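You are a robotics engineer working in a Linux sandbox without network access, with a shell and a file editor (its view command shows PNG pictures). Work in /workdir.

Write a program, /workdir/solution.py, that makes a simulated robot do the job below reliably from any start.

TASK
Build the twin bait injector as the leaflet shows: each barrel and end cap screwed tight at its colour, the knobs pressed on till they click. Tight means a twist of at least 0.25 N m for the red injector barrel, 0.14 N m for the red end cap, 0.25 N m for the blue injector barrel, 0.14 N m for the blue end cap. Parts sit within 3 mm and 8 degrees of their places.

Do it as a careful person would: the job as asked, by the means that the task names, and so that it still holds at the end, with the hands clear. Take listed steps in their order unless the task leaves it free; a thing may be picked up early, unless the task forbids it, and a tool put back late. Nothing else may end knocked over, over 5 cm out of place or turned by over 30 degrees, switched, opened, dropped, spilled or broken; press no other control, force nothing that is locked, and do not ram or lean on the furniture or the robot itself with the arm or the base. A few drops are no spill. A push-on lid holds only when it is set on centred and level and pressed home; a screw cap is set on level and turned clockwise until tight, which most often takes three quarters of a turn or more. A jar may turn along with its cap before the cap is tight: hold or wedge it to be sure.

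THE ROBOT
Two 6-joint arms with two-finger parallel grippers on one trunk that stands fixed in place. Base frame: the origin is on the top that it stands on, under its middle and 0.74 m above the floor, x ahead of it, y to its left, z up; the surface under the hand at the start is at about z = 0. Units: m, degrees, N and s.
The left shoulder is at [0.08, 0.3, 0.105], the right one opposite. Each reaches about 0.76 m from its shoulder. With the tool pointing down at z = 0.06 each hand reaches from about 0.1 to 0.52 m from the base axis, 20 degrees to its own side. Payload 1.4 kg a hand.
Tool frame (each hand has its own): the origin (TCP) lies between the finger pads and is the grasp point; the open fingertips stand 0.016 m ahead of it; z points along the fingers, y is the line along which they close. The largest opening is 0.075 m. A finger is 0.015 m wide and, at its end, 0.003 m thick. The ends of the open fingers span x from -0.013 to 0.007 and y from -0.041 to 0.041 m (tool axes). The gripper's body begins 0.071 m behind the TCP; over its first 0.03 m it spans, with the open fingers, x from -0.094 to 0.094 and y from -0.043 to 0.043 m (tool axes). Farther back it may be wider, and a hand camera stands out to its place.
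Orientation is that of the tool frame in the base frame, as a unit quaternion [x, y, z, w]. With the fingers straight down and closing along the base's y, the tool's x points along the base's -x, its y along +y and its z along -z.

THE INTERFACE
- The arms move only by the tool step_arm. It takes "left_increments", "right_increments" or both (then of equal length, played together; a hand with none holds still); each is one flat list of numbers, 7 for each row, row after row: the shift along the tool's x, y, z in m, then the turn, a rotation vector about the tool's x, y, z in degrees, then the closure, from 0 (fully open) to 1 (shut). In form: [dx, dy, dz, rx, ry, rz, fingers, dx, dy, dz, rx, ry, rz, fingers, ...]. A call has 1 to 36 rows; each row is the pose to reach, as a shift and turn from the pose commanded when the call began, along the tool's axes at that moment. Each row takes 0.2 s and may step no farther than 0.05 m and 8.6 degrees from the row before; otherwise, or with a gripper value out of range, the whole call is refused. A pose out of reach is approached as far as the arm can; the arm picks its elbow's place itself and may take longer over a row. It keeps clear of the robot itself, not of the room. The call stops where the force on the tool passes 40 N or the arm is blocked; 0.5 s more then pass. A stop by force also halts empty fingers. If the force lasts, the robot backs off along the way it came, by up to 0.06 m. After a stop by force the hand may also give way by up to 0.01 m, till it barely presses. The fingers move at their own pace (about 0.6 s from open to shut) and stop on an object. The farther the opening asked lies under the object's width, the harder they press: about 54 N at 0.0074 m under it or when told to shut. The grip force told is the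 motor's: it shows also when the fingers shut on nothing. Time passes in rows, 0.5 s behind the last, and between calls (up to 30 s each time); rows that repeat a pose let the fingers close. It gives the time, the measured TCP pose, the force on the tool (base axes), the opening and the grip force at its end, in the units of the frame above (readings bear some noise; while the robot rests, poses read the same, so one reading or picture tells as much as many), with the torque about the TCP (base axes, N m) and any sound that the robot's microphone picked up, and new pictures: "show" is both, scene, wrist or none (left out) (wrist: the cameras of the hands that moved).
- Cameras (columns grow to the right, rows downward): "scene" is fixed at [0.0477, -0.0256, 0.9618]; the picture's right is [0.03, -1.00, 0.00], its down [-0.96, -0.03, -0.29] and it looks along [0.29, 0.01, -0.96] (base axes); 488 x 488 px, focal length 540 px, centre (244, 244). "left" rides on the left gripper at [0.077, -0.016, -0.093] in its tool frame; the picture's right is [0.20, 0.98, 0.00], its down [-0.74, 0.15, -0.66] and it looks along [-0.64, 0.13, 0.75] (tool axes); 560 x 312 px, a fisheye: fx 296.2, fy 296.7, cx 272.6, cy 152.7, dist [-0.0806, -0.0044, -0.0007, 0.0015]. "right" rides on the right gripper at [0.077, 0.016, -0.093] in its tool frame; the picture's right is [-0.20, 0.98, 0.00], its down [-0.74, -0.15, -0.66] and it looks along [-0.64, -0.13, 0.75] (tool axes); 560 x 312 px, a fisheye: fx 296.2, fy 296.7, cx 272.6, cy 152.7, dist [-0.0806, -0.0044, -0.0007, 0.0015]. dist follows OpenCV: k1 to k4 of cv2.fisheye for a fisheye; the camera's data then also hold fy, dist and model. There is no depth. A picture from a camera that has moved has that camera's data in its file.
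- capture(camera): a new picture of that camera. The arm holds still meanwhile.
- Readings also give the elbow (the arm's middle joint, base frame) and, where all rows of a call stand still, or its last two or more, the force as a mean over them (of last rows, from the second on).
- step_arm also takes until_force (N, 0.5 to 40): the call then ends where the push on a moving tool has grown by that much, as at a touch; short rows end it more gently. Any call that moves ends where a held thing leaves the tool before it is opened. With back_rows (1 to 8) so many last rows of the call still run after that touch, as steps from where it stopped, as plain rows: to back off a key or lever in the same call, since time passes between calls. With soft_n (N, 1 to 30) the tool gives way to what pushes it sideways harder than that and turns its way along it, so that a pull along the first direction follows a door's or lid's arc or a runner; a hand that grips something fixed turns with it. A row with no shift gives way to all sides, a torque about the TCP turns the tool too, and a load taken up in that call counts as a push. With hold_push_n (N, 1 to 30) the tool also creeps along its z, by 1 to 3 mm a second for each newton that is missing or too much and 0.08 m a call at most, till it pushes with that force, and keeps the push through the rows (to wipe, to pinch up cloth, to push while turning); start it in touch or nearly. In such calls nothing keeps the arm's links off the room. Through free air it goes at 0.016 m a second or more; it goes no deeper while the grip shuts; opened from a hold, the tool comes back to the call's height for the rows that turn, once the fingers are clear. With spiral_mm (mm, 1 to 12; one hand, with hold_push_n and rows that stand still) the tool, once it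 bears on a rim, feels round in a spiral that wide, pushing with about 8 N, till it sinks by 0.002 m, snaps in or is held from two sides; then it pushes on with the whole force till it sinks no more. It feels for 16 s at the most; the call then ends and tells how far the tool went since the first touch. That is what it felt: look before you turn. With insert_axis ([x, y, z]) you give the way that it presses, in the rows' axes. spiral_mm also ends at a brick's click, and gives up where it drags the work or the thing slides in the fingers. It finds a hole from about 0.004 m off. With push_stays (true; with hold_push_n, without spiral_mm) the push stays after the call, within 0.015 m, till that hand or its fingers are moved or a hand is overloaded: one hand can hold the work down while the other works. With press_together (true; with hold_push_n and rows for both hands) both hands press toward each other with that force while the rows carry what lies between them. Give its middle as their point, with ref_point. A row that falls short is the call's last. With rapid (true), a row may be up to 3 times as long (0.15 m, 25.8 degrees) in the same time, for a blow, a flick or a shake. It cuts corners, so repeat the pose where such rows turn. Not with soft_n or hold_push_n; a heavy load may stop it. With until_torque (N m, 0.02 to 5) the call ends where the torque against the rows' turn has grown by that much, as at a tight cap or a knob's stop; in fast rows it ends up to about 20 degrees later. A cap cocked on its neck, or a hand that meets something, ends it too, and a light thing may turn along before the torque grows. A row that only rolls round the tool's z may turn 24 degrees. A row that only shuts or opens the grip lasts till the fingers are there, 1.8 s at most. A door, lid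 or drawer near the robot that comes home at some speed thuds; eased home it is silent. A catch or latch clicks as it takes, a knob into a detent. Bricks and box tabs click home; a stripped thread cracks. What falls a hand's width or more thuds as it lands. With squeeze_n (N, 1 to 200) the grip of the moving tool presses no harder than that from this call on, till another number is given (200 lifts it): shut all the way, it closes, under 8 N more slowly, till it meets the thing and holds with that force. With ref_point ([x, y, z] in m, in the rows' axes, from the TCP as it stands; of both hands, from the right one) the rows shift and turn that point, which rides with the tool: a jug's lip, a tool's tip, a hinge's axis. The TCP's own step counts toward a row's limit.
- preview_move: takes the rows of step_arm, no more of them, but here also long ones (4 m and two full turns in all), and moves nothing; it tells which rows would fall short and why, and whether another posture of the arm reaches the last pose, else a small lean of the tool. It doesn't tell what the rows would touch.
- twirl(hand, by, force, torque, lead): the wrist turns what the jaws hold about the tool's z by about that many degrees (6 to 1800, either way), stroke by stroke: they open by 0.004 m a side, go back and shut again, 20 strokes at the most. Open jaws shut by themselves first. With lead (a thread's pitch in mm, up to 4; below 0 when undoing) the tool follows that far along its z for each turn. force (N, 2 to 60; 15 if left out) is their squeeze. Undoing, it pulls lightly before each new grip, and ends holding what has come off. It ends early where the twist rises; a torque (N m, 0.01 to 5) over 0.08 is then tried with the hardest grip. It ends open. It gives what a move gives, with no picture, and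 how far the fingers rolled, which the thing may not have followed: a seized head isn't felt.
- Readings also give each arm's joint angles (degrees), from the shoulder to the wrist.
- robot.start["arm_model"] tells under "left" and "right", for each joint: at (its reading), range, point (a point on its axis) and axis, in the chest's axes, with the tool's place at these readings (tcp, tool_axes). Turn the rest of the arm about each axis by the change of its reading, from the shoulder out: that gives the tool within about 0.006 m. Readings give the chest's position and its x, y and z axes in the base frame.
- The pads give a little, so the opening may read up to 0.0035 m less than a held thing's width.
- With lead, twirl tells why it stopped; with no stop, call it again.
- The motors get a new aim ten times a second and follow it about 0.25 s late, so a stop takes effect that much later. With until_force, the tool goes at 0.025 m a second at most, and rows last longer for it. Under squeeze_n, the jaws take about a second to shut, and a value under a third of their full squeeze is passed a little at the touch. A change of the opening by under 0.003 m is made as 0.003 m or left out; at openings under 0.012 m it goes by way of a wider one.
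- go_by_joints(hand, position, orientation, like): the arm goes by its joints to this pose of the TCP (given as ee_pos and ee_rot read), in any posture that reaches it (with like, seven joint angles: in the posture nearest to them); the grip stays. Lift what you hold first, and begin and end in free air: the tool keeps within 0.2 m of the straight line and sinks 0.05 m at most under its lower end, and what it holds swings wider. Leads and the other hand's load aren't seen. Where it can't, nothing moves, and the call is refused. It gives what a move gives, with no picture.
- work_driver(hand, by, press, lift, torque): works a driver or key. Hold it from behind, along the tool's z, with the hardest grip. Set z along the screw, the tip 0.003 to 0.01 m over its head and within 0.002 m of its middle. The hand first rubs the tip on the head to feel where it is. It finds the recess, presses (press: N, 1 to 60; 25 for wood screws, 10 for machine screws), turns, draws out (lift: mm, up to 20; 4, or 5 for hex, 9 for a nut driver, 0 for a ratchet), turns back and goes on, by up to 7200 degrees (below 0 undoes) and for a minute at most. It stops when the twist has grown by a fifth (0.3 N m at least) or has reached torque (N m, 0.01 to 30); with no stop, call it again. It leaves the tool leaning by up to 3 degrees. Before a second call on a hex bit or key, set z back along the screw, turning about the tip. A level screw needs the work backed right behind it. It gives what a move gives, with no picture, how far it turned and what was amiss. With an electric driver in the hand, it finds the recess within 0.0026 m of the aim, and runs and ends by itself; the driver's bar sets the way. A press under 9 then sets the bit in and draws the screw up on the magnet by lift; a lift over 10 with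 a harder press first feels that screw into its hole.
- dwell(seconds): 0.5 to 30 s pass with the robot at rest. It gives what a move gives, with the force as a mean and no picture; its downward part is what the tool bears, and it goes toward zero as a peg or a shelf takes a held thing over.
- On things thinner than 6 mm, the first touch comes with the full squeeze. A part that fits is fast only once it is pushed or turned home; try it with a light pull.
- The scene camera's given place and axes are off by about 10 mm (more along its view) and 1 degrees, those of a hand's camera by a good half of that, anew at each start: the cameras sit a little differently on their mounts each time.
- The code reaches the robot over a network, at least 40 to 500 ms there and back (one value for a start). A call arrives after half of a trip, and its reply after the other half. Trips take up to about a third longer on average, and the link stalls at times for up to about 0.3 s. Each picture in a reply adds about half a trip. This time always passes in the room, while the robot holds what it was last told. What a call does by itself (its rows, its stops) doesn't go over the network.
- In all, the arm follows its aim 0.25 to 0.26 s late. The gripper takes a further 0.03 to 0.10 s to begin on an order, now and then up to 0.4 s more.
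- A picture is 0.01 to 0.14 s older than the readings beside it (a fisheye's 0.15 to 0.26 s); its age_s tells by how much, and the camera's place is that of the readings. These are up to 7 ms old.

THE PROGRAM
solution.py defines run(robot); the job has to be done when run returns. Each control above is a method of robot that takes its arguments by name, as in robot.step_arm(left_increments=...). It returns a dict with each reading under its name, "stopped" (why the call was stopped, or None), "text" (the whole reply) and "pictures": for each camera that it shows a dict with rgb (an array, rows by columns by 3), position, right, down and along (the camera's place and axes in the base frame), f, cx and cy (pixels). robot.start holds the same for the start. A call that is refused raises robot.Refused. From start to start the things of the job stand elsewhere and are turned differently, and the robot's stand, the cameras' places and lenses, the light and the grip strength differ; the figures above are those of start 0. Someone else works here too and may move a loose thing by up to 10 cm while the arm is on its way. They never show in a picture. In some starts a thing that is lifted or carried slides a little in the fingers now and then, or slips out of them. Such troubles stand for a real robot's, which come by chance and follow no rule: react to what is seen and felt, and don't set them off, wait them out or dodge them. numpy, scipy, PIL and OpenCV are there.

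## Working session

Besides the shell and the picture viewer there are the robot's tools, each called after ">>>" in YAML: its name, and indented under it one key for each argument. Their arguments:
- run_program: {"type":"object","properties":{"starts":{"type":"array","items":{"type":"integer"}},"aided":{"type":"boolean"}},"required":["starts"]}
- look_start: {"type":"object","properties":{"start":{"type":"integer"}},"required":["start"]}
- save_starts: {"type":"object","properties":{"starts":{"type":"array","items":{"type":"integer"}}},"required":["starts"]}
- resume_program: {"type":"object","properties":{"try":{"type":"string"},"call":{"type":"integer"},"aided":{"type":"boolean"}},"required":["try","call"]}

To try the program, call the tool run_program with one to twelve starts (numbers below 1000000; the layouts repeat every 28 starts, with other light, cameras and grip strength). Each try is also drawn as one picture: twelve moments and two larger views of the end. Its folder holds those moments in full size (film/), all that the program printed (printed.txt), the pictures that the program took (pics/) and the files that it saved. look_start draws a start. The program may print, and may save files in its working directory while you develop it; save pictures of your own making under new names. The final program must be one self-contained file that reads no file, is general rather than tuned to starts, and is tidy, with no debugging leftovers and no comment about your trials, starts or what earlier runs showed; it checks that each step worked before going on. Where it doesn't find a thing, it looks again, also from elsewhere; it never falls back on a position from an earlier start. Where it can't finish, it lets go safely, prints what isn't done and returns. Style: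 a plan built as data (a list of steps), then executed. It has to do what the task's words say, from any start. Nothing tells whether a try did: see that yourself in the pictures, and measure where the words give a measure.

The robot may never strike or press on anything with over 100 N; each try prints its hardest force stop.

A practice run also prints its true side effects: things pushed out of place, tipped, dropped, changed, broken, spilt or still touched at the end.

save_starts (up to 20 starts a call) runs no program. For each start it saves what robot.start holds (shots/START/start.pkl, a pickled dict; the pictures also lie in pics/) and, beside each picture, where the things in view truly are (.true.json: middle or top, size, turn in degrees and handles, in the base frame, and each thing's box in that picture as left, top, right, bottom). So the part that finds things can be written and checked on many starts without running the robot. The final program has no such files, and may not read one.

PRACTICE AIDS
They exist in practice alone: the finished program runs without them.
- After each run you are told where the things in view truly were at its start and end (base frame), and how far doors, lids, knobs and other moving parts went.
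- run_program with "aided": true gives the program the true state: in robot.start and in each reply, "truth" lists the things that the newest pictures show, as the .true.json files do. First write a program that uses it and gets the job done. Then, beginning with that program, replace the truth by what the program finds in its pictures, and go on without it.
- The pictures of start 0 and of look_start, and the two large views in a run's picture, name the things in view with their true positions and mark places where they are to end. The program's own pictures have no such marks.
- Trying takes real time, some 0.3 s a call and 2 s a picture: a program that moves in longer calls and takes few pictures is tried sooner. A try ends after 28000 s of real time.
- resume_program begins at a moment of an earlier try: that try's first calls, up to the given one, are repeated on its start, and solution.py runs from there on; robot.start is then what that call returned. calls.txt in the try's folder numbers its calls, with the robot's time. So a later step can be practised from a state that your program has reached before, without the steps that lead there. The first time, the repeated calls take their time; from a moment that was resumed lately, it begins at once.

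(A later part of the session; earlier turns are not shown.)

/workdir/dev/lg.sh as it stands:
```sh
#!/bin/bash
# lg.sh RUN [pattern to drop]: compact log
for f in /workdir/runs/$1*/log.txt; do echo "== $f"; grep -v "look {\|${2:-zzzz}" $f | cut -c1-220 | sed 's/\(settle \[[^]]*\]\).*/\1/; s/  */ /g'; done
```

>>> resume_program:
  try: "049_start24"
  call: 499
  aided: true

```text
start 24: the program ran to its end; ended at 1228 s after 5 calls; force stops 0; side effects: twin plunger blue is still touched; picture: runs/050_start24/film.png
truly, at the start (base frame, m): blending block middle [0.288, 0.044, 0.024], turned -152.0 degrees; nozzle insert middle [0.24, 0.371, 0.01], turned -84.0 degrees; seal ring middle [0.274, 0.301, 0.023], turned -90.0 degrees; plunger rod middle [0.397, 0.225, 0.067], turned -90.0 degrees; barrel brace middle [0.217, 0.264, 0.024], turned -90.0 degrees; nozzle insert middle [0.31, -0.145, 0.01], turned 46.0 degrees; seal ring middle [0.236, -0.294, 0.023], turned -86.0 degrees; plunger rod middle [0.354, -0.21, 0.067], turned -86.0 degrees; link bar middle [0.177, -0.259, 0.024], turned -86.0 degrees; red injector barrel middle [0.397, 0.301, 0.055], turned -90.0 degrees; red end cap middle [0.313, 0.367, 0.008], turned 126.0 degrees; push knob middle [0.342, 0.266, 0.023], turned 98.0 degrees; blue injector barrel middle [0.38, -0.304, 0.031], turned -167.0 degrees; blue end cap middle [0.312, -0.34, 0.015], turned -160.0 degrees; push knob middle [0.249, -0.124, 0.012], turned 174.0 degrees; injector parts board middle [0.309, 0.263, 0.012], turned -90.0 degrees
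truly, at the end (base frame, m): blending block middle [0.228, 0.026, 0.024], turned -90.0 degrees; seal ring middle [0.229, 0.06, 0.036], turned -168.0 degrees; plunger rod middle [0.228, 0.061, 0.112], turned -128.0 degrees; barrel brace middle [0.228, 0.027, 0.084], turned -90.0 degrees; seal ring middle [0.229, -0.008, 0.036], turned -66.0 degrees; plunger rod middle [0.228, -0.008, 0.184], turned -44.0 degrees; link bar middle [0.176, -0.259, 0.024], turned -86.0 degrees; red injector barrel middle [0.228, 0.06, 0.08], turned -76.0 degrees; red end cap middle [0.313, 0.367, 0.008], turned 126.0 degrees; push knob middle [0.342, 0.266, 0.023], turned 98.0 degrees; blue injector barrel middle [0.228, -0.008, 0.08], turned -10.0 degrees; blue end cap middle [0.312, -0.34, 0.015], turned -160.0 degrees; push knob middle [0.249, -0.124, 0.012], turned 174.0 degrees; injector parts board middle [0.309, 0.263, 0.012], turned -90.0 degrees; leaflet middle [0.555, 0.026, 0.133], turned -87.0 degrees; injector parts board middle [0.268, -0.254, 0.012], turned -86.0 degrees
```

```bash
cd /workdir; dev/lg.sh 050 'settle\|guides'
```

```text
== /workdir/runs/050_start24/log.txt
 504 1228 2 Traceback (most recent call last):
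 File "solution.py", line 2295, in run
 a = b.arms['right']; p = a.held; d, op = B.line_up(a, seat_station(a, p, b.block @ p.seat, b.obstacles(p))); B.insert(d); b.look(a); log(tr('rod'))
 ~~~~~~~~~^^^^^^^^^^^^^^^^^^^^^^^^^^^^^^^^^^^^^^^^^^^^^^^^^^^^^^^^^
 File "solution.py", line 2114, in line_up
 self.watch_held(arm, self.sight(arm, part, HANDLING[part.kind.name].entry + 8))
 ~~~~~~~~~~^^^^^^^^^^^^^^^^^^^^^^^^^^^^^^^^^^^^^^^^^^^^^^^
 File "solution.py", line 2099, in sight
 raise Failure("the block is not where it was")
<run_path>.Failure: the block is not where it was
```

```bash
cd /workdir; ls; wc -l src/*.py dev/*.py; cat dev/build.sh dev/lg.sh; tail -30 runs/050_start24/log.txt
```

```text
dev
pics
runs
shots
solution.py
src
start0
v
   186 src/a_geo.py
   186 src/b_shapes.py
   220 src/c_vision.py
   155 src/d_calib.py
   125 src/e_find.py
    61 src/f_room.py
   239 src/g_arm.py
   186 src/h_parts.py
   258 src/i_bench.py
   206 src/j_grips.py
   396 src/k_skills.py
    77 dev/blockfit.py
    34 dev/blockfit2.py
    29 dev/cal1.py
    29 dev/cover.py
     9 dev/crop.py
    14 dev/crops.py
    30 dev/dims.py
     5 dev/dims2.py
    41 dev/e1.py
    14 dev/e10.py
    26 dev/e11.py
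    18 dev/e12.py
    25 dev/e13.py
    23 dev/e14.py
    27 dev/e15.py
    23 dev/e16.py
    12 dev/e17.py
    41 dev/e18.py
    17 dev/e19.py
    28 dev/e2.py
    30 dev/e20.py
    10 dev/e21.py
    27 dev/e22.py
     9 dev/e23.py
    20 dev/e3.py
    20 dev/e4.py
    43 dev/e5.py
    59 dev/e6.py
    46 dev/e7.py
    27 dev/e8.py
    11 dev/e9.py
     4 dev/ed.py
    29 dev/exp_base.py
    64 dev/fingerfit.py
     9 dev/h20.py
    97 dev/kin0.py
    37 dev/kinfit.py
    31 dev/layouts.py
    21 dev/logwrap.py
     5 dev/mk.py
    16 dev/mont.py
    19 dev/noise.py
    46 dev/off.py
    16 dev/plot.py
    31 dev/prof.py
    64 dev/rec.py
    19 dev/stiff.py
    18 dev/tclose.py
    39 dev/tplan.py
    13 dev/tsurvey.py
    11 dev/util.py
    58 dev/vis0.py
     8 dev/vk.py
    17 dev/vpart.py
    10 dev/vs.py
    24 dev/w1.py
    11 dev/w2.py
  3759 total
#!/bin/bash
# build.sh [dev files...]: src modules + the given dev files -> solution.py
cd /workdir; cat src/[a-y]_*.py "$@" > solution.py; python3 -c "import ast;ast.parse(open('solution.py').read())" && wc -l solution.py
#!/bin/bash
# lg.sh RUN [pattern to drop]: compact log
for f in /workdir/runs/$1*/log.txt; do echo "== $f"; grep -v "look {\|${2:-zzzz}" $f | cut -c1-220 | sed 's/\(settle \[[^]]*\]\).*/\1/; s/  */ /g'; done
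 502  1222    1   look {} [223.56  25.52 -90.02]
 504  1228    2   look {} [223.56  25.52 -90.02]
 504  1228    2 Traceback (most recent call last):
  File "solution.py", line 2295, in run
    a = b.arms['right']; p = a.held; d, op = B.line_up(a, seat_station(a, p, b.block @ p.seat, b.obstacles(p))); B.insert(d); b.look(a); log(tr('rod'))
                                             ~~~~~~~~~^^^^^^^^^^^^^^^^^^^^^^^^^^^^^^^^^^^^^^^^^^^^^^^^^^^^^^^^^
  File "solution.py", line 2114, in line_up
    self.watch_held(arm, self.sight(arm, part, HANDLING[part.kind.name].entry + 8))
                         ~~~~~~~~~~^^^^^^^^^^^^^^^^^^^^^^^^^^^^^^^^^^^^^^^^^^^^^^^
  File "solution.py", line 2099, in sight
    raise Failure("the block is not where it was")
<run_path>.Failure: the block is not where it was
```

```bash
cd /workdir; cat src/k_skills.py
```

```text
# ---------------------------------------------------------------- handling

BLOCK_WEIGHT, BLOCK_WIDTH = 11.0, 48.5
BLOCK_SKIN = skin(BLOCK.solids[:2], 8.0)
SCREWING = {"barrel": (32.7, 77.0), "cap": (41.6, 16.0)}
BLOCK_GRIPS = np.array([shift(17, 0, 28) @ DOWN, shift(-17, 0, 28) @ DOWN @ rz(180)])


def block_is_handy(x, y, yaw):
    return 165 < x < 300 and abs(y) < 60 and abs(abs(wrap(yaw)) - 90) < 30


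def between_fingers(grip, kind):
    """The grip once the closing fingers have centred the part and squared it to their faces."""
    middle = apply(grip, kind.shape.centre)
    axis = unit(grip[:3, 2] * [1, 0, 1])
    across = np.array([0, 1 if kind.round else np.sign(grip[1, 1]), 0])
    return frame(np.transpose([np.cross(across, axis), across, axis]), middle * [1, 0, 1]) @ shift(*-kind.shape.centre)


class Descent:
    """The line along which a held part goes down to its seat, in the spin of a given pose."""

    def __init__(self, bench, arm, pose):
        self.bench, self.arm, self.part = bench, arm, arm.held
        self.spin = inv(self.seat) @ pose
        self.spin[2, 3] = 0

    @property
    def seat(self):
        return self.bench.block @ self.part.seat

    @property
    def height(self):
        return (inv(self.seat) @ self.arm.tool @ self.arm.grip)[2, 3]

    def tool(self, height):
        return self.seat @ shift(z=height) @ self.spin @ inv(self.arm.grip)

    def settle(self, height, within, tries, above):
        self.arm.settle(self.tool(height), within, tries, above, self.arm.grip[:3, 3])


class Thread:
    """The poses of a hand that turns a part about the axis of its seat, by their clockwise roll."""

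    def __init__(self, bench, arm, part):
        self.bench, self.arm, self.part = bench, arm, part
        self.width, self.height, self.aside = *SCREWING[part.kind.name], 0.0
        self.obstacles = bench.obstacles(part, *(bench.parts[name] for name in part.guides))
        rolls = np.arange(-129, 130, 3.0)
        q = arm.joints(self.tools(rolls))
        sound = joint_room(q) > 8
        sound[sound] = arm.room(q[sound], hand_cloud(arm.side, self.width + 11), self.obstacles, 4) >= 7
        run = max((run[sound[run]] for run in np.split(np.arange(len(rolls)), np.flatnonzero(~sound))), key=len)
        if len(run) < 15:
            raise NoWay(f"the {arm.name} hand has no room to turn the {part.name}")
        self.first, self.last = rolls[run[[0, -1]]]
        self.easiest = np.clip(0, self.first, self.last - 20)

    @property
    def axis(self):
        place = (self.bench.block @ self.part.seat)[:3, 3]
        return shift(*place) @ rz(heading(place - [60, 300 * self.arm.side, 0]))

    @property
    def roll(self):
        return -heading(-(inv(self.axis) @ self.arm.tool)[:3, 0])

    def tools(self, rolls):
        return self.axis @ rz(-np.asarray(rolls)) @ shift(self.aside, 0, self.height) @ DOWN

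    def path(self, roll):
        return self.arm.joints(self.tools(np.linspace(self.roll, roll, int(abs(roll - self.roll) / 7.2) + 3)[1:]))

    def release(self):
        self.arm.jaws(self.width + 11)
        self.arm.retrack()

    def grip(self, roll, squeeze):
        """Rolls the open fingers round the part and closes them on it."""
        arm, self.aside = self.arm, 0.0
        arm.follow(self.path(roll), rest=3)
        self.bench.calibration.loosen("block", (0.5, 0.5, 0.4))
        self.bench.look(arm)
        if norm(arm.tool[:3, 3] - self.tools(roll)[:3, 3]) > 1.5:
            arm.settle(self.tools(roll), 1.0, 3)
        arm.jaws(0, squeeze)
        if not -4 < arm.width - self.width < 2:
            raise Failure(f"the {self.part.name} was not gripped for turning")
        self.aside = (rz(self.roll) @ inv(self.axis) @ arm.tool)[0, 3]

    def stroke(self):
        """Turns the part as far as the hand can; false if the twist rises first."""
        try:
            self.arm.follow(self.path(self.roll + 2.5), rest=1, force=-2 * UP)
            self.arm.follow(self.path(self.last), rest=0, force=-2 * UP, until_torque=0.13)
        except (Resistance, Slip):
            return False
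        return True

    def tighten(self, twist):
        """Leans on the part and strains the wrist to well over this twist; true if the part withstands it."""
        arm, borne = self.arm, []
        for share in (1.2, 1.8) + (2.4,) * 6:
            here, ahead = arm.joints(self.tools(self.roll + np.array([0, 5])))
            with suppress(Slip):
                arm.play([here + np.clip((ahead - here) / 0.15, -1, 1) * LAG + arm.loading(here, -10 * UP, -share * twist * UP)] * 3)
            if not arm.tracked:
                break
            borne.append((arm.q[5] - arm.aim[5] - LAG[5]) * STIFFNESS[5] / twist)
            log("   tighten", share, borne[-1], self.roll, arm.reply[arm.name + "_ft_torque"], arm.reply["text"].split("chest axes")[1][62:])
            if sum(np.array(borne) > 1.7) >= 2:
                break
        return sum(np.array(borne) > 1.35) >= 2


class Builder:
    """The skills that the plan's steps call on."""

    def __init__(self, robot):
        self.robot, self.bench = robot, Bench(robot)

    def look_around(self):
        self.bench.wake()
        self.bench.survey()

    def block_moves(self):
        """Ways to carry the block to a handy place with room around it, the best first."""
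        bench = self.bench
        obstacles, start = bench.obstacles("block"), bench.calibration.pose_of("block")
        goals = np.array([(x, y, yaw) for x in range(180, 290, 15) for y in range(-45, 46, 15)
                          for yaw in (-108, -90, -72, 72, 90, 108)], float)
        poses = shift(*goals[:, :2].T) @ rz(goals[:, 2])
        cells = ((apply(poses, BLOCK_SKIN)[..., :2] - CORNER) // CELL).astype(int)
        room = obstacles.distances(1)[cells[..., 0], cells[..., 1]].min(1)
        turns = wrap(goals[:, 2] - start[2])
        merits = (np.minimum(room, 70) / 10 - np.abs(goals[:, 0] - 225) / 40 - np.abs(goals[:, 1]) / 30
                  - np.abs(np.abs(goals[:, 2]) - 90) / 30 - np.abs(turns) / 90 - (goals[:, 2] > 0))
        order = np.argsort(-merits)
        for k in order[room[order] > 12][:60]:
            for height in (24, 45, 70):
                share = np.linspace(0, 1, int(max(norm(goals[k, :2] - start[:2]) / 12, abs(turns[k]) / 5)) + 4)
                share = (1 - np.cos(np.pi * share)) / 2
                x, y, yaw = (start + np.outer(share, [*goals[k, :2] - start[:2], turns[k]])).T
                way = shift(x, y, height) @ rz(yaw)
                if obstacles.clearance(apply(way, BLOCK_SKIN), 14).min() < 7:
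                    continue
                for arm in bench.arms_for(start):
                    for grip in BLOCK_GRIPS:
                        q = arm.joints(np.concatenate([[bench.block], way, [poses[k]]]) @ grip)
                        if (joint_room(q).min() > 4 and q[:, 2].min() > 28
                                and arm.room(q, hand_cloud(arm.side, 66), obstacles, 8).min() >= 7):
                            yield arm, grip, inv(bench.block) @ way, goals[k]

    def bring_block(self):
        """Sets the block down where both arms can work on it."""
        bench, calibration = self.bench, self.bench.calibration
        while not block_is_handy(*calibration.pose_of("block")):
            arm, grip, way, goal = next(self.block_moves(), [None] * 4)
            if arm is None:
                raise NoWay("no way to move the block was found")
            log("block", arm.name, calibration.pose_of("block"), goal, way[0, 2, 3])
            bench.use(arm).opening = 66
            arm.travel(arm.joints(shift(z=60) @ bench.block @ grip), bench.obstacles())
            self.watch_block(arm)
            arm.glide(shift(z=6) @ bench.block @ grip, rest=0)
            arm.settle(bench.block @ grip, 1.5, 2)
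            arm.jaws(0, 200)
            if abs(arm.width - BLOCK_WIDTH) > 5:
                raise Failure("the block was not gripped")
            tools = bench.block @ way @ grip
            lift = shift(z=np.linspace(-way[0, 2, 3], 0, 8))
            carried = np.concatenate([lift @ tools[0], tools, lift[::-1] @ tools[-1], np.repeat(lift[:1] @ tools[-1], 4, 0)])
            bearing = np.interp(np.arange(len(carried)), [-1, 3, len(carried) - 6, len(carried) - 1], [0, 1, 1, 0])
            calibration.set_landmark("block", *goal, (6, 6, 4))
            arm.follow(arm.joints(carried), force=BLOCK_WEIGHT * np.outer(bearing, UP))
            log("  set down", untwist(inv(shift(*goal[:2]) @ rz(goal[2]) @ grip) @ arm.tool))
            arm.jaws(66)
            arm.rise(90, rest=4)
            self.watch_block(arm)

    def watch_block(self, arm):
        """Takes a picture in which the block has to be where it is thought to be."""
        shot = self.bench.look(arm)
        if shot.shares.get((shot, "block"), 0) < 0.55:
            raise Failure("the block is not where it was")
        return shot

    def take(self, part, transfer):
        bench, kind, arm = self.bench, part.kind, self.bench.use(transfer.arm)
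        tool, planned, arm.opening = transfer.start @ inv(transfer.grip), part.pose, transfer.opening
        top = apply(part.pose, kind.rim)[:, 2].max()
        arm.travel(arm.joints(arm.raised(tool, max(top + 32 - tool[2, 3], 30))), bench.obstacles())
        if not bench.confirm(part, [bench.look(arm)], (2, 2, 0.8, 1, 1, 2), (6, 3, 2, 1.5)):
            raise Failure(f"the {part.name} is not where it was")
        part.pose = kind.levelled(part.pose)
        log("take", part.name, part.score, untwist(kind.motion(planned, part.pose))[3:], part.centre - apply(planned, kind.shape.centre))
        tool = kind.motion(planned, part.pose) @ tool
        (self.pinch_wall if kind.name == "ring" else self.grasp)(arm, part, tool)
        log("  gripped", arm.width, arm.force, transfer.width, untwist(inv(transfer.grip) @ arm.grip))
        if not -5 < arm.width - transfer.width < 3 or arm.force < 1:
            raise Failure(f"the {part.name} was not gripped")
        arm.held, part.fitted = part, None
        if kind.name == "ring":
            arm.hoist(4)
        arm.rise(arm.tool[2, 3] + 35, step=6, rest=4)
        self.watch_held(arm, [bench.look(arm)])

    def grasp(self, arm, part, tool):
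        arm.glide(shift(z=6) @ tool, step=6, rest=0)
        arm.settle(tool, 1.0, 4)
        arm.grip = between_fingers(inv(arm.tool) @ part.pose, part.kind)
        arm.jaws(0, HANDLING[part.kind.name].squeeze)

    def pinch_wall(self, arm, part, tool):
        """Lowers the fingers astride a ring's wall till they touch down, and closes them on it."""
        arm.glide(shift(z=9) @ tool, step=6, rest=0)
        arm.settle(tool, 0.7, 6, 3)
        arm.dip(5.5)
        arm.grip = inv(tool) @ part.pose
        arm.jaws(RING_WALL - 2.1, HANDLING["ring"].squeeze)

    def watch_held(self, arm, shots):
        """Measures how the held part sits in the fingers."""
        part, tool = arm.held, arm.tool
        doubt = (1.5, 0.7, 2, 4, 4, 0.5) if part.kind.name == "ring" else (1.3, 0.5, 1.3, 0.5, 2.5, 0.5)
        pose, share = refit_pose(part.kind.shape, tool @ arm.grip, shots, self.bench.things(part) + arm.hand(), doubt, tool[:3, :3])
        log("  held", share, untwist(inv(arm.grip) @ inv(tool) @ pose))
        if share < 0.4:
            raise Failure(f"the {part.name} is not seen in the fingers")
        part.pose, arm.grip = pose, inv(tool) @ pose

    def carry(self, arm, station):
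        """Brings the held part over a station; gives the pose for it there and the opening to let it go with."""
        width = arm.width + 1
        for higher in (0, 2, 4):
            raised = station.moved_to(shift(z=higher) @ station.pose)
            _, pose, opening = raised.best(arm.grip, width, raised.promise(arm.grip[None], np.array([width]))[0], 0.3)
            if pose is not None:
                hover = shift(z=station.rise - higher) @ pose @ inv(arm.grip)
                arm.travel(arm.joints(arm.raised(hover, 15)), station.obstacles, rest=0)
                arm.glide(hover, step=5)
                return pose, opening
        raise NoWay(f"the {arm.held.name} cannot be set down with this grip")

    def let_go(self, arm, opening):
        part, part.pose = arm.held, arm.tool @ arm.grip
        arm.jaws(opening)
        arm.held = None
        arm.rise(max(arm.tool[2, 3], apply(part.pose, part.kind.rim)[:, 2].max()) + 32, step=6, rest=4)

    def set_down(self, arm, station):
        pose, opening = self.carry(arm, station)
        self.watch_held(arm, [self.bench.look(arm)])
        arm.glide(shift(z=6) @ pose @ inv(arm.grip), step=5)
        arm.glide(shift(z=-1.5) @ pose @ inv(arm.grip), step=2)
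        self.let_go(arm, opening)

    def sight(self, arm, part, height=None):
        """Pictures of a part at the block from both hands, brought in line with the parts that it goes onto.

        With a height, the free hand first finds a place from which it sees the part so far above its seat.
        """
        bench, watcher = self.bench, arm.mate
        guides = [bench.parts[name] for name in part.guides]
        shots = [bench.look(arm)]
        if height is not None:
            ends = apply(bench.block @ part.seat, [[x * (not part.kind.round), 0, height] for x in (-BOSS_X, BOSS_X)])
            with suppress(NoWay):
                shots.append(bench.view(watcher, ends[np.argmax(ends[:, 1] * watcher.side)], 190, shots, [part, *guides], 65))
        if len(shots) < 2:
            shots.append(bench.look(watcher))
        if all(shot.shares.get((shot, "block"), 0) < 0.55 for shot in shots):
            raise Failure("the block is not where it was")
        for shot in shots if guides else ():
            fits = [fit_pose(guide.kind.shape, guide.pose, [shot], bench.things(guide) + arm.hand(),
                             (0.8, 0.8, 0.5, 0.2, 0.2, 0.1), (3, 2, 1.5), slack=0.01) for guide in guides]
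            errors = [pose[:3, 3] - guide.pose[:3, 3] for guide, (pose, share) in zip(guides, fits) if share > 0.4]
            log("  guides", [share for _, share in fits], errors)
            if errors:
                shot.settle(*shift(*-np.mean(errors, 0)) @ np.array([shot.tool, shot.camera]))
        return shots

    def line_up(self, arm, station):
        """Brings the held part over its seat and measures its grip; gives the descent and the opening to let go with."""
        part = arm.held
        pose, opening = self.carry(arm, station)
        descent = Descent(self.bench, arm, pose)
        self.watch_held(arm, self.sight(arm, part, HANDLING[part.kind.name].entry + 8))
        return descent, opening

    def insert(self, descent):
        """Lowers the held part by sight; where it lands on a rim, it tries again."""
        arm, part = descent.arm, descent.part
        handling = HANDLING[part.kind.name]
        if handling.entry > handling.gate:
            descent.settle(handling.entry, 1.5, 3, 4)
        arm.glide(descent.tool(handling.gate + 8), step=4, rest=0)
        for attempt in range(10):
            descent.settle(handling.gate, 1.0, 1, 3.5)
            self.watch_held(arm, self.sight(arm, part))
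            descent.settle(handling.gate, 0.45 * handling.play, 7, 3.5)
            arm.dip(descent.height - handling.gate + 5, arm.grip[:3, 3])
            log("  dipped", descent.height - handling.gate, untwist(inv(descent.tool(descent.height)) @ arm.tool))
            if descent.height < handling.gate - 2.5:
                arm.glide(descent.tool(handling.drop), step=3, push=1)
                log("  lowered", descent.height - handling.drop, untwist(inv(descent.tool(descent.height)) @ arm.tool))
                return
            self.bench.calibration.loosen("block", (0.3, 0.3, 0.2))
        raise Failure(f"the {part.name} does not go into its place")

    def hang(self, descent):
        """Centres a ring over its boss, as low as the finger inside it clears the insert."""
        arm = descent.arm

        def lowest():
            return INSERT_TOP + 2.8 - apply(descent.tool(0), FINGERTIPS)[2]

        arm.glide(descent.tool(lowest() + 7), step=4, rest=0)
        descent.settle(lowest() + 2, 1.0, 1, 0)
        self.watch_held(arm, self.sight(arm, descent.part))
        descent.settle(lowest(), 0.4, 9, 0)

    def check_seat(self, part, arm):
        bench = self.bench
        bench.calibration.loosen("block", (0.5, 0.5, 0.3))
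        part.pose = bench.block @ part.seat
        shots = self.sight(arm, part)
        pose, share = refit_pose(part.kind.shape, part.pose, shots, bench.things(part) + arm.hand(), (0.7, 0.7, 2, 2, 2, 1))
        part.pose, part.fitted = pose, inv(bench.block) @ pose
        log("check", part.name, share, untwist(inv(part.seat) @ part.fitted))

    def press_ring(self, arm, part):
        """Pushes a ring that sits askew on its boss down, with the fingers astride the boss."""
        bench = self.bench
        axis = (bench.block @ part.seat)[:2, 3]
        tools = shift(*axis, BOSS_TOP + 17) @ rz(heading(part.pose[:3, 2]) + np.array([90, -90, 60, -60, 120, -120])) @ DOWN
        tool = tools[np.argmax(joint_room(arm.joints(tools)) > 4)]
        arm.opening = 28
        arm.travel(arm.joints(shift(z=20) @ tool), bench.obstacles(part))
        bench.look(arm)
        arm.settle(tool, 0.6, 6, 8)
        arm.glide(shift(z=BODY_TOP + 4 - BOSS_TOP) @ tool, step=2, push=1.5)
        log("   pressed", (arm.tool - tool)[:3, 3])
        arm.rise(INSERT_TOP + 35, step=6, rest=4)

    def screw(self, name, twist):
        """Turns a part clockwise, stroke by stroke, until it withstands the twist."""
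        bench, part, turned = self.bench, self.bench.parts[name], 0
        arm = bench.use(bench.arms[part.side])
        thread = Thread(bench, arm, part)
        log("screw", part.name, thread.first, thread.last, thread.easiest)
        arm.opening = thread.width + 11
        arm.travel(arm.joints(arm.raised(thread.tools(thread.first), 35)), thread.obstacles)
        self.watch_block(arm)
        arm.glide(thread.tools(thread.first), step=5)
        while turned < 2000:
            thread.grip(thread.first, 25)
            free = thread.stroke()
            turned += max(thread.roll - thread.first, 100)
            log("  stroke", free, thread.roll, turned, untwist(inv(thread.tools(thread.roll)) @ arm.tool))
            thread.release()
            if not free:
                thread.grip(thread.easiest, 200)
                tight = thread.tighten(twist)
                arm.play([arm.q] * 2)
                thread.release()
                if tight:
                    arm.rise(arm.tool[2, 3] + 45, step=6, rest=4)
                    return
        raise Failure(f"the {part.name} does not get tight")

    def fetch(self, name):
        """Gets a part into a hand in a grip that serves to fit it; gives the transfer."""
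        part = self.bench.parts[name]
        for _ in range(5):
            self.bench.locate(part)
            transfer = plan_transfer(self.bench, part)
            log("plan", name, transfer.arm.name, transfer.merit, transfer.sink.watch, transfer.sink.pose[:3, 3], untwist(transfer.grip))
            self.take(part, transfer)
            if transfer.sink.watch:
                return transfer
            self.set_down(transfer.arm, transfer.sink)
        raise Failure(f"the {name} could not be turned the right way")

    def fit(self, name):
        transfer = self.fetch(name)
        arm, part = transfer.arm, transfer.arm.held
        descent, opening = self.line_up(arm, transfer.sink)
        (self.hang if part.kind.name == "ring" else self.insert)(descent)
        self.let_go(arm, opening)
        self.check_seat(part, arm)
        self.bench.use(arm)
```

```bash
cd /workdir; cat src/i_bench.py
```

```text
# ---------------------------------------------------------------- what is known of the bench

PARK = np.array([20, 0, 85, 60, 0, 0.0])
SURVEY = np.array([[33, 5, 88, 70, -35, 110], [30, -25, 110, 85, -35, 110], [15, -10, 100, 70, -35, 110],
                   [-8, 5, 88, 85, -20, 45], [-22, 5, 88, 85, -20, 45], [-30, -10, 100, 85, 0, 0],
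                   [-30, 5, 88, 85, 35, -110], [-10, 5, 88, 85, 35, -110], [5, -18, 105, 85, 35, -110],
                   [10, -10, 100, 85, 0, 0]], float)
LEANS = [(0, 0)] + [(lean, way) for lean in (20, 40, 60) for way in range(0, 360, 30)]
VIEW_TURNS = np.array([rz(way) @ ry(lean) @ rz(roll) @ DOWN for lean, way in LEANS for roll in range(0, 360, 20)])


def mirrored(q, side):
    return q * [side, 1, 1, 1, side, side]


class Bench:
    """The arms, and what their cameras have shown of the things on the table."""

    def __init__(self, robot):
        self.calibration = Calibration()
        self.arms = {name: Arm(robot, name, self.calibration) for name in SIDES}
        self.arms["left"].mate, self.arms["right"].mate = self.arms["right"], self.arms["left"]
        self.parts = parts_list()
        self.fixed, self.clutter = [(MAST, np.eye(4))], np.zeros(EXTENT, np.float32)
        self.overview = []

    @property
    def block(self):
        return self.calibration.landmark("block")

    def loose(self, *but):
        return [(part.kind.shape, part.pose) for part in self.parts.values() if part.pose is not None and part not in but]

    def things(self, *but):
        landmarks = [(LANDMARKS[name], self.calibration.landmark(name)) for name in sorted(self.calibration.known)
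                     if name not in but]
        return self.fixed + landmarks + self.loose(*but)

    def obstacles(self, *but, beside=None):
        things = self.things(*but, *(arm.held for arm in self.arms.values()))
        return Obstacles(things + (beside.keep_out() if beside else []), self.clutter)

    def ground(self):
        """What loose parts can rest on."""
        slabs = [(SLAB, self.calibration.landmark(f"{name} board")) for name in SIDES]
        return Obstacles(slabs + [(BLOCK, self.block)], 0 * self.clutter, widened=False)

    def wake(self):
        """Raises the hands and learns how each camera sits, from the fingers seen against the wall."""
        for arm in self.arms.values():
            arm.follow(arm.paced([arm.q, arm.q - [0, 10, 0, 0, 0, 0], np.array([arm.q[0], *PARK[1:]])]), rest=0)
            arm.aim = mirrored(PARK, arm.side)
            arm.retrack()
            for swing in (0, -12, 5, -25):
                arm.follow(arm.paced([arm.q, mirrored(PARK + [swing, 0, 0, 0, 0, 0], arm.side)]))
                if self.calibration.fit_fingers(arm.picture()) > 0.6:
                    break

    def sweep(self, arm):
        shots = []
        for q in mirrored(SURVEY, arm.side):
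            arm.follow(arm.paced([arm.q, q]))
            shots.append(arm.picture())
        arm.follow(arm.paced([arm.q, mirrored(PARK, arm.side)]), rest=0)
        if arm.gains is None:
            casts = [cast for cast in map(table_cast, (shot.rgb for shot in shots)) if cast is not None]
            arm.gains = np.median(casts, 0) if casts else np.ones(3)
            for shot in shots:
                shot.rgb *= arm.gains
        for shot in shots:
            shot.settle(*self.calibration.place(shot, self.calibration.state))
        return shots

    def find_landmarks(self, names, shots):
        """Finds these landmarks anew; a place whose edges do not fit is passed over for the next best."""
        calibration, others = self.calibration, self.fixed + self.loose()
        for shot in shots:
            shot.ignore()
        allowed = {name: Obstacles(self.fixed, 0 * self.clutter).height(GRID, 16) == 0 for name in names}
        state, covariance = calibration.state.copy(), calibration.covariance.copy()
        for _ in range(4):
            calibration.state, calibration.covariance = state.copy(), covariance.copy()
            for name in names:
                found = (seek_block(shots, allowed[name]) if name == "block"
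                         else seek_board(shots, allowed[name], SIDES[name.split()[0]]))
                calibration.set_landmark(name, *found[1:], (12, 12, 5))
            shares = calibration.update(shots, others)
            doubtful = [name for name in names if sum(shares.get((shot, name), 0) > 0.6 for shot in shots) < 2]
            if not doubtful:
                return
            for name in doubtful:
                allowed[name] &= norm(GRID - calibration.landmark(name)[:2, 3]) > 30
        calibration.state, calibration.covariance = state, covariance
        calibration.known -= set(names)
        raise Failure(f"the {doubtful[0]} was not found")

    def survey(self):
        """Looks over the whole table and finds the landmarks."""
        self.overview = [shot for arm in self.arms.values() for shot in self.sweep(arm)]
        self.understand(self.overview)

    def resurvey(self):
        for arm in self.arms.values():
            self.park(arm)
        self.overview = [shot for arm in self.arms.values() for shot in self.sweep(arm)]
        self.calibration.update(self.overview, self.loose())

    def understand(self, shots):
        self.find_landmarks(["left board", "right board"], shots)
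        self.fixed = [(MAST, np.eye(4)), (LEAFLET, seek_leaflet(shots))]
        self.find_landmarks(["block"], shots)
        for part in sorted(self.parts.values(), key=lambda part: part.home is None):
            if part.home is not None:
                part.pose = self.calibration.landmark(f"{part.side} board") @ part.home
            if not self.confirm(part, shots):
                self.seek(part, shots)
        for kind in ("insert", "knob"):
            left, right = (self.parts[f"{kind} at {colour}"] for colour in ("red", "blue"))
            lefts = [0 if part.pose is None else part.pose[1, 3] for part in (left, right)]
            if lefts[0] < lefts[1]:
                left.pose, right.pose = right.pose, left.pose
        for shot in shots:
            shot.ignore()
        self.clutter = seek_clutter(shots, self.things())

    def lookalikes(self, part):
        """What else has the part's colour, and the leaflet, which has them all."""
        family = {"black": "dark", "grey": "pale"}
        things = self.things(part) + [(mark, self.block) for mark in BLOCK_MARKS]
        things += [(shape, self.calibration.landmark(f"{name} board")) for name, shape in SOCKETS.items()]
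        wanted = family.get(part.kind.shape.colour, part.kind.shape.colour)
        return self.fixed + [(shape, pose) for shape, pose in things if family.get(shape.colour, shape.colour) == wanted]

    def confirm(self, part, shots, sigma=(2, 2, 1, 1, 1, 2), reaches=(3, 3, 2, 1.5)):
        """Whether the shots show the part about where it is thought to be; its pose is refined if so."""
        if part.pose is None:
            return False
        for shot in shots:
            shot.ignore()
        shots = shots_of(part.centre, shots, 5) if len(shots) > 1 else shots
        pose, share = fit_pose(part.kind.shape, part.pose, shots, self.things(part), sigma, reaches)
        part.score = share
        if share > 0.4:
            part.pose = pose
        return share > 0.4

    def seek(self, part, shots, wrong=()):
        """Searches the shots for a part; its pose is None if it is not found."""
        walls = Obstacles([], self.clutter, widened=False)
        for shot in shots:
            shot.ignore(self.lookalikes(part))
            shot.mask = shot.mask * (walls.height(shot.footprints()) < 200)
        allowed = (GRID[..., 0] > 90) & (walls.distances(200) > 40)
        for place in wrong:
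            allowed &= norm(GRID - place[:2]) > 10
        score, pose = seek_part(part.kind, shots, self.things(part), self.ground(), allowed)
        part.score = score
        part.pose = pose if score > 0.25 else None
        return part.pose is not None

    def look(self, arm):
        shot = arm.picture()
        if arm.held:
            arm.held.pose = arm.tool @ arm.grip
        shot.shares = self.calibration.update([shot], self.loose() + arm.mate.hand())
        log("  look", {name: round(float(share), 2) for (_, name), share in shot.shares.items()}, self.calibration.state[self.calibration.index["block"]])
        for part in self.parts.values():
            if part.fitted is not None:
                part.pose = self.block @ part.fitted
        if arm.held:
            arm.held.pose = shot.tool @ arm.grip
        shot.ignore()
        return shot

    def arms_for(self, point):
        """The arms that may work at a point, the nearer one first."""
        return sorted((arm for arm in self.arms.values() if point[1] * arm.side > -170), key=lambda arm: -point[1] * arm.side)

    def park(self, arm):
        goal = mirrored(PARK, arm.side)
        if np.abs(arm.aim - goal).max() > 3:
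            arm.travel(goal, self.obstacles(beside=arm.mate), rest=0)

    def use(self, arm):
        """Gets the other arm out of this one's way."""
        self.park(arm.mate)
        return arm

    def inspect(self, part):
        """Looks at a part from several sides until its pose is beyond doubt; gives the shots."""
        kind, shots, place = part.kind, [], part.centre
        arm = self.use(self.arms_for(place)[0])
        for slant in (50, 50, 20, 55, 40):
            shots.append(self.view(arm, place, 120 + kind.shape.radius, shots, [part], slant))
            shots[-1].ignore(self.lookalikes(part))
            if len(shots) > 1:
                fits = identify(kind, place, shots[-4:], self.things(part), self.ground(), [part.pose])
                merit, pose = fits[0]
                rival = max([other for other, odd in fits if angle_between(odd[:3, 2], pose[:3, 2]) > 25], default=0)
                log("inspect", part.name, len(shots), merit, rival, pose[:3, 3], angle_between(pose[:3, 2], UP), heading(pose[:3, 2]))
                if merit > 0.62 - 0.03 * len(shots) and merit - rival > 0.21 - 0.035 * len(shots):
                    part.pose = kind.levelled(pose)
                    return shots
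                if merit < 0.25:
                    break
                place = apply(pose, kind.shape.centre)
        part.pose = None
        return shots

    def locate(self, part):
        """Makes sure of where a part lies, and searches for it if it is not where it was."""
        shots, wrong = [], []
        for _ in range(5):
            if part.pose is None and not (shots and self.seek(part, shots, wrong)):
                self.resurvey()
                shots = []
                if not self.seek(part, self.overview, wrong[1:]):
                    continue
            wrong.append(part.centre)
            shots = self.inspect(part)
            if part.pose is not None:
                return
        raise Failure(f"the {part.name} was not found")

    def view(self, arm, point, distance, earlier=(), but=(), slant=40):
        """Takes a picture of a point from about this distance, and from another side than earlier shots."""
        mount, obstacles = self.calibration.mount(arm.name), self.obstacles(beside=arm.mate)
        turns, aside, farther = (grid.ravel() for grid in np.meshgrid(np.arange(len(VIEW_TURNS)), (0, -25, 25), (1, 1.2, 1.5, 1.9)))
        rays = apply(twist(np.outer(aside, [0, 0, 0, *mount[:3, 1]])), unit([0, 0, 60] - mount[:3, 3]))
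        tools = VIEW_TURNS[turns]
        sights = -np.einsum("nij,nj->ni", tools[:, :3, :3], rays)
        eyes = point + sights * distance * farther[:, None]
        tools[:, :3, 3] = eyes - apply(tools, mount[:3, 3])
        q = arm.joints(tools)
        merit = (-distance * farther / 30 - np.abs(q - arm.q).max(1) / 60 - np.abs(aside) / 30
                 - np.abs(angle_between(sights, UP) - slant) / 12)
        if earlier:
            merit += np.min([np.minimum(angle_between(sights, shot.camera[:3, 3] - point), 65) for shot in earlier], 0) / 10
        if arm.mate.held:
            merit -= 6 * np.abs(sights @ arm.mate.tool[:3, 1]) ** 2
        order = np.flatnonzero(joint_room(q) > 4)
        order = order[np.argsort(-merit[order])]
        spots = point + 6 * np.vstack([np.eye(3), -np.eye(3)[:2]])
        screens = [(shape, inv(pose)) for shape, pose in self.things(*but) + arm.mate.hand()]

        def hidden(k):
            return max(shape.hides(apply(back, spots), apply(back, eyes[k]), start=0.06).sum() for shape, back in screens)

        for most in (1, 3):
            roomy = (k for batch in np.array_split(order, len(order) // 40 + 1)
                     for k in batch[arm.room(q[batch], arm.cloud(), obstacles, 12) >= 11])
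            for k in islice((k for k in roomy if hidden(k) <= most), 6):
                with suppress(NoWay):
                    arm.travel(q[k], obstacles)
                    return self.look(arm)
        raise NoWay("no free view was found")
```

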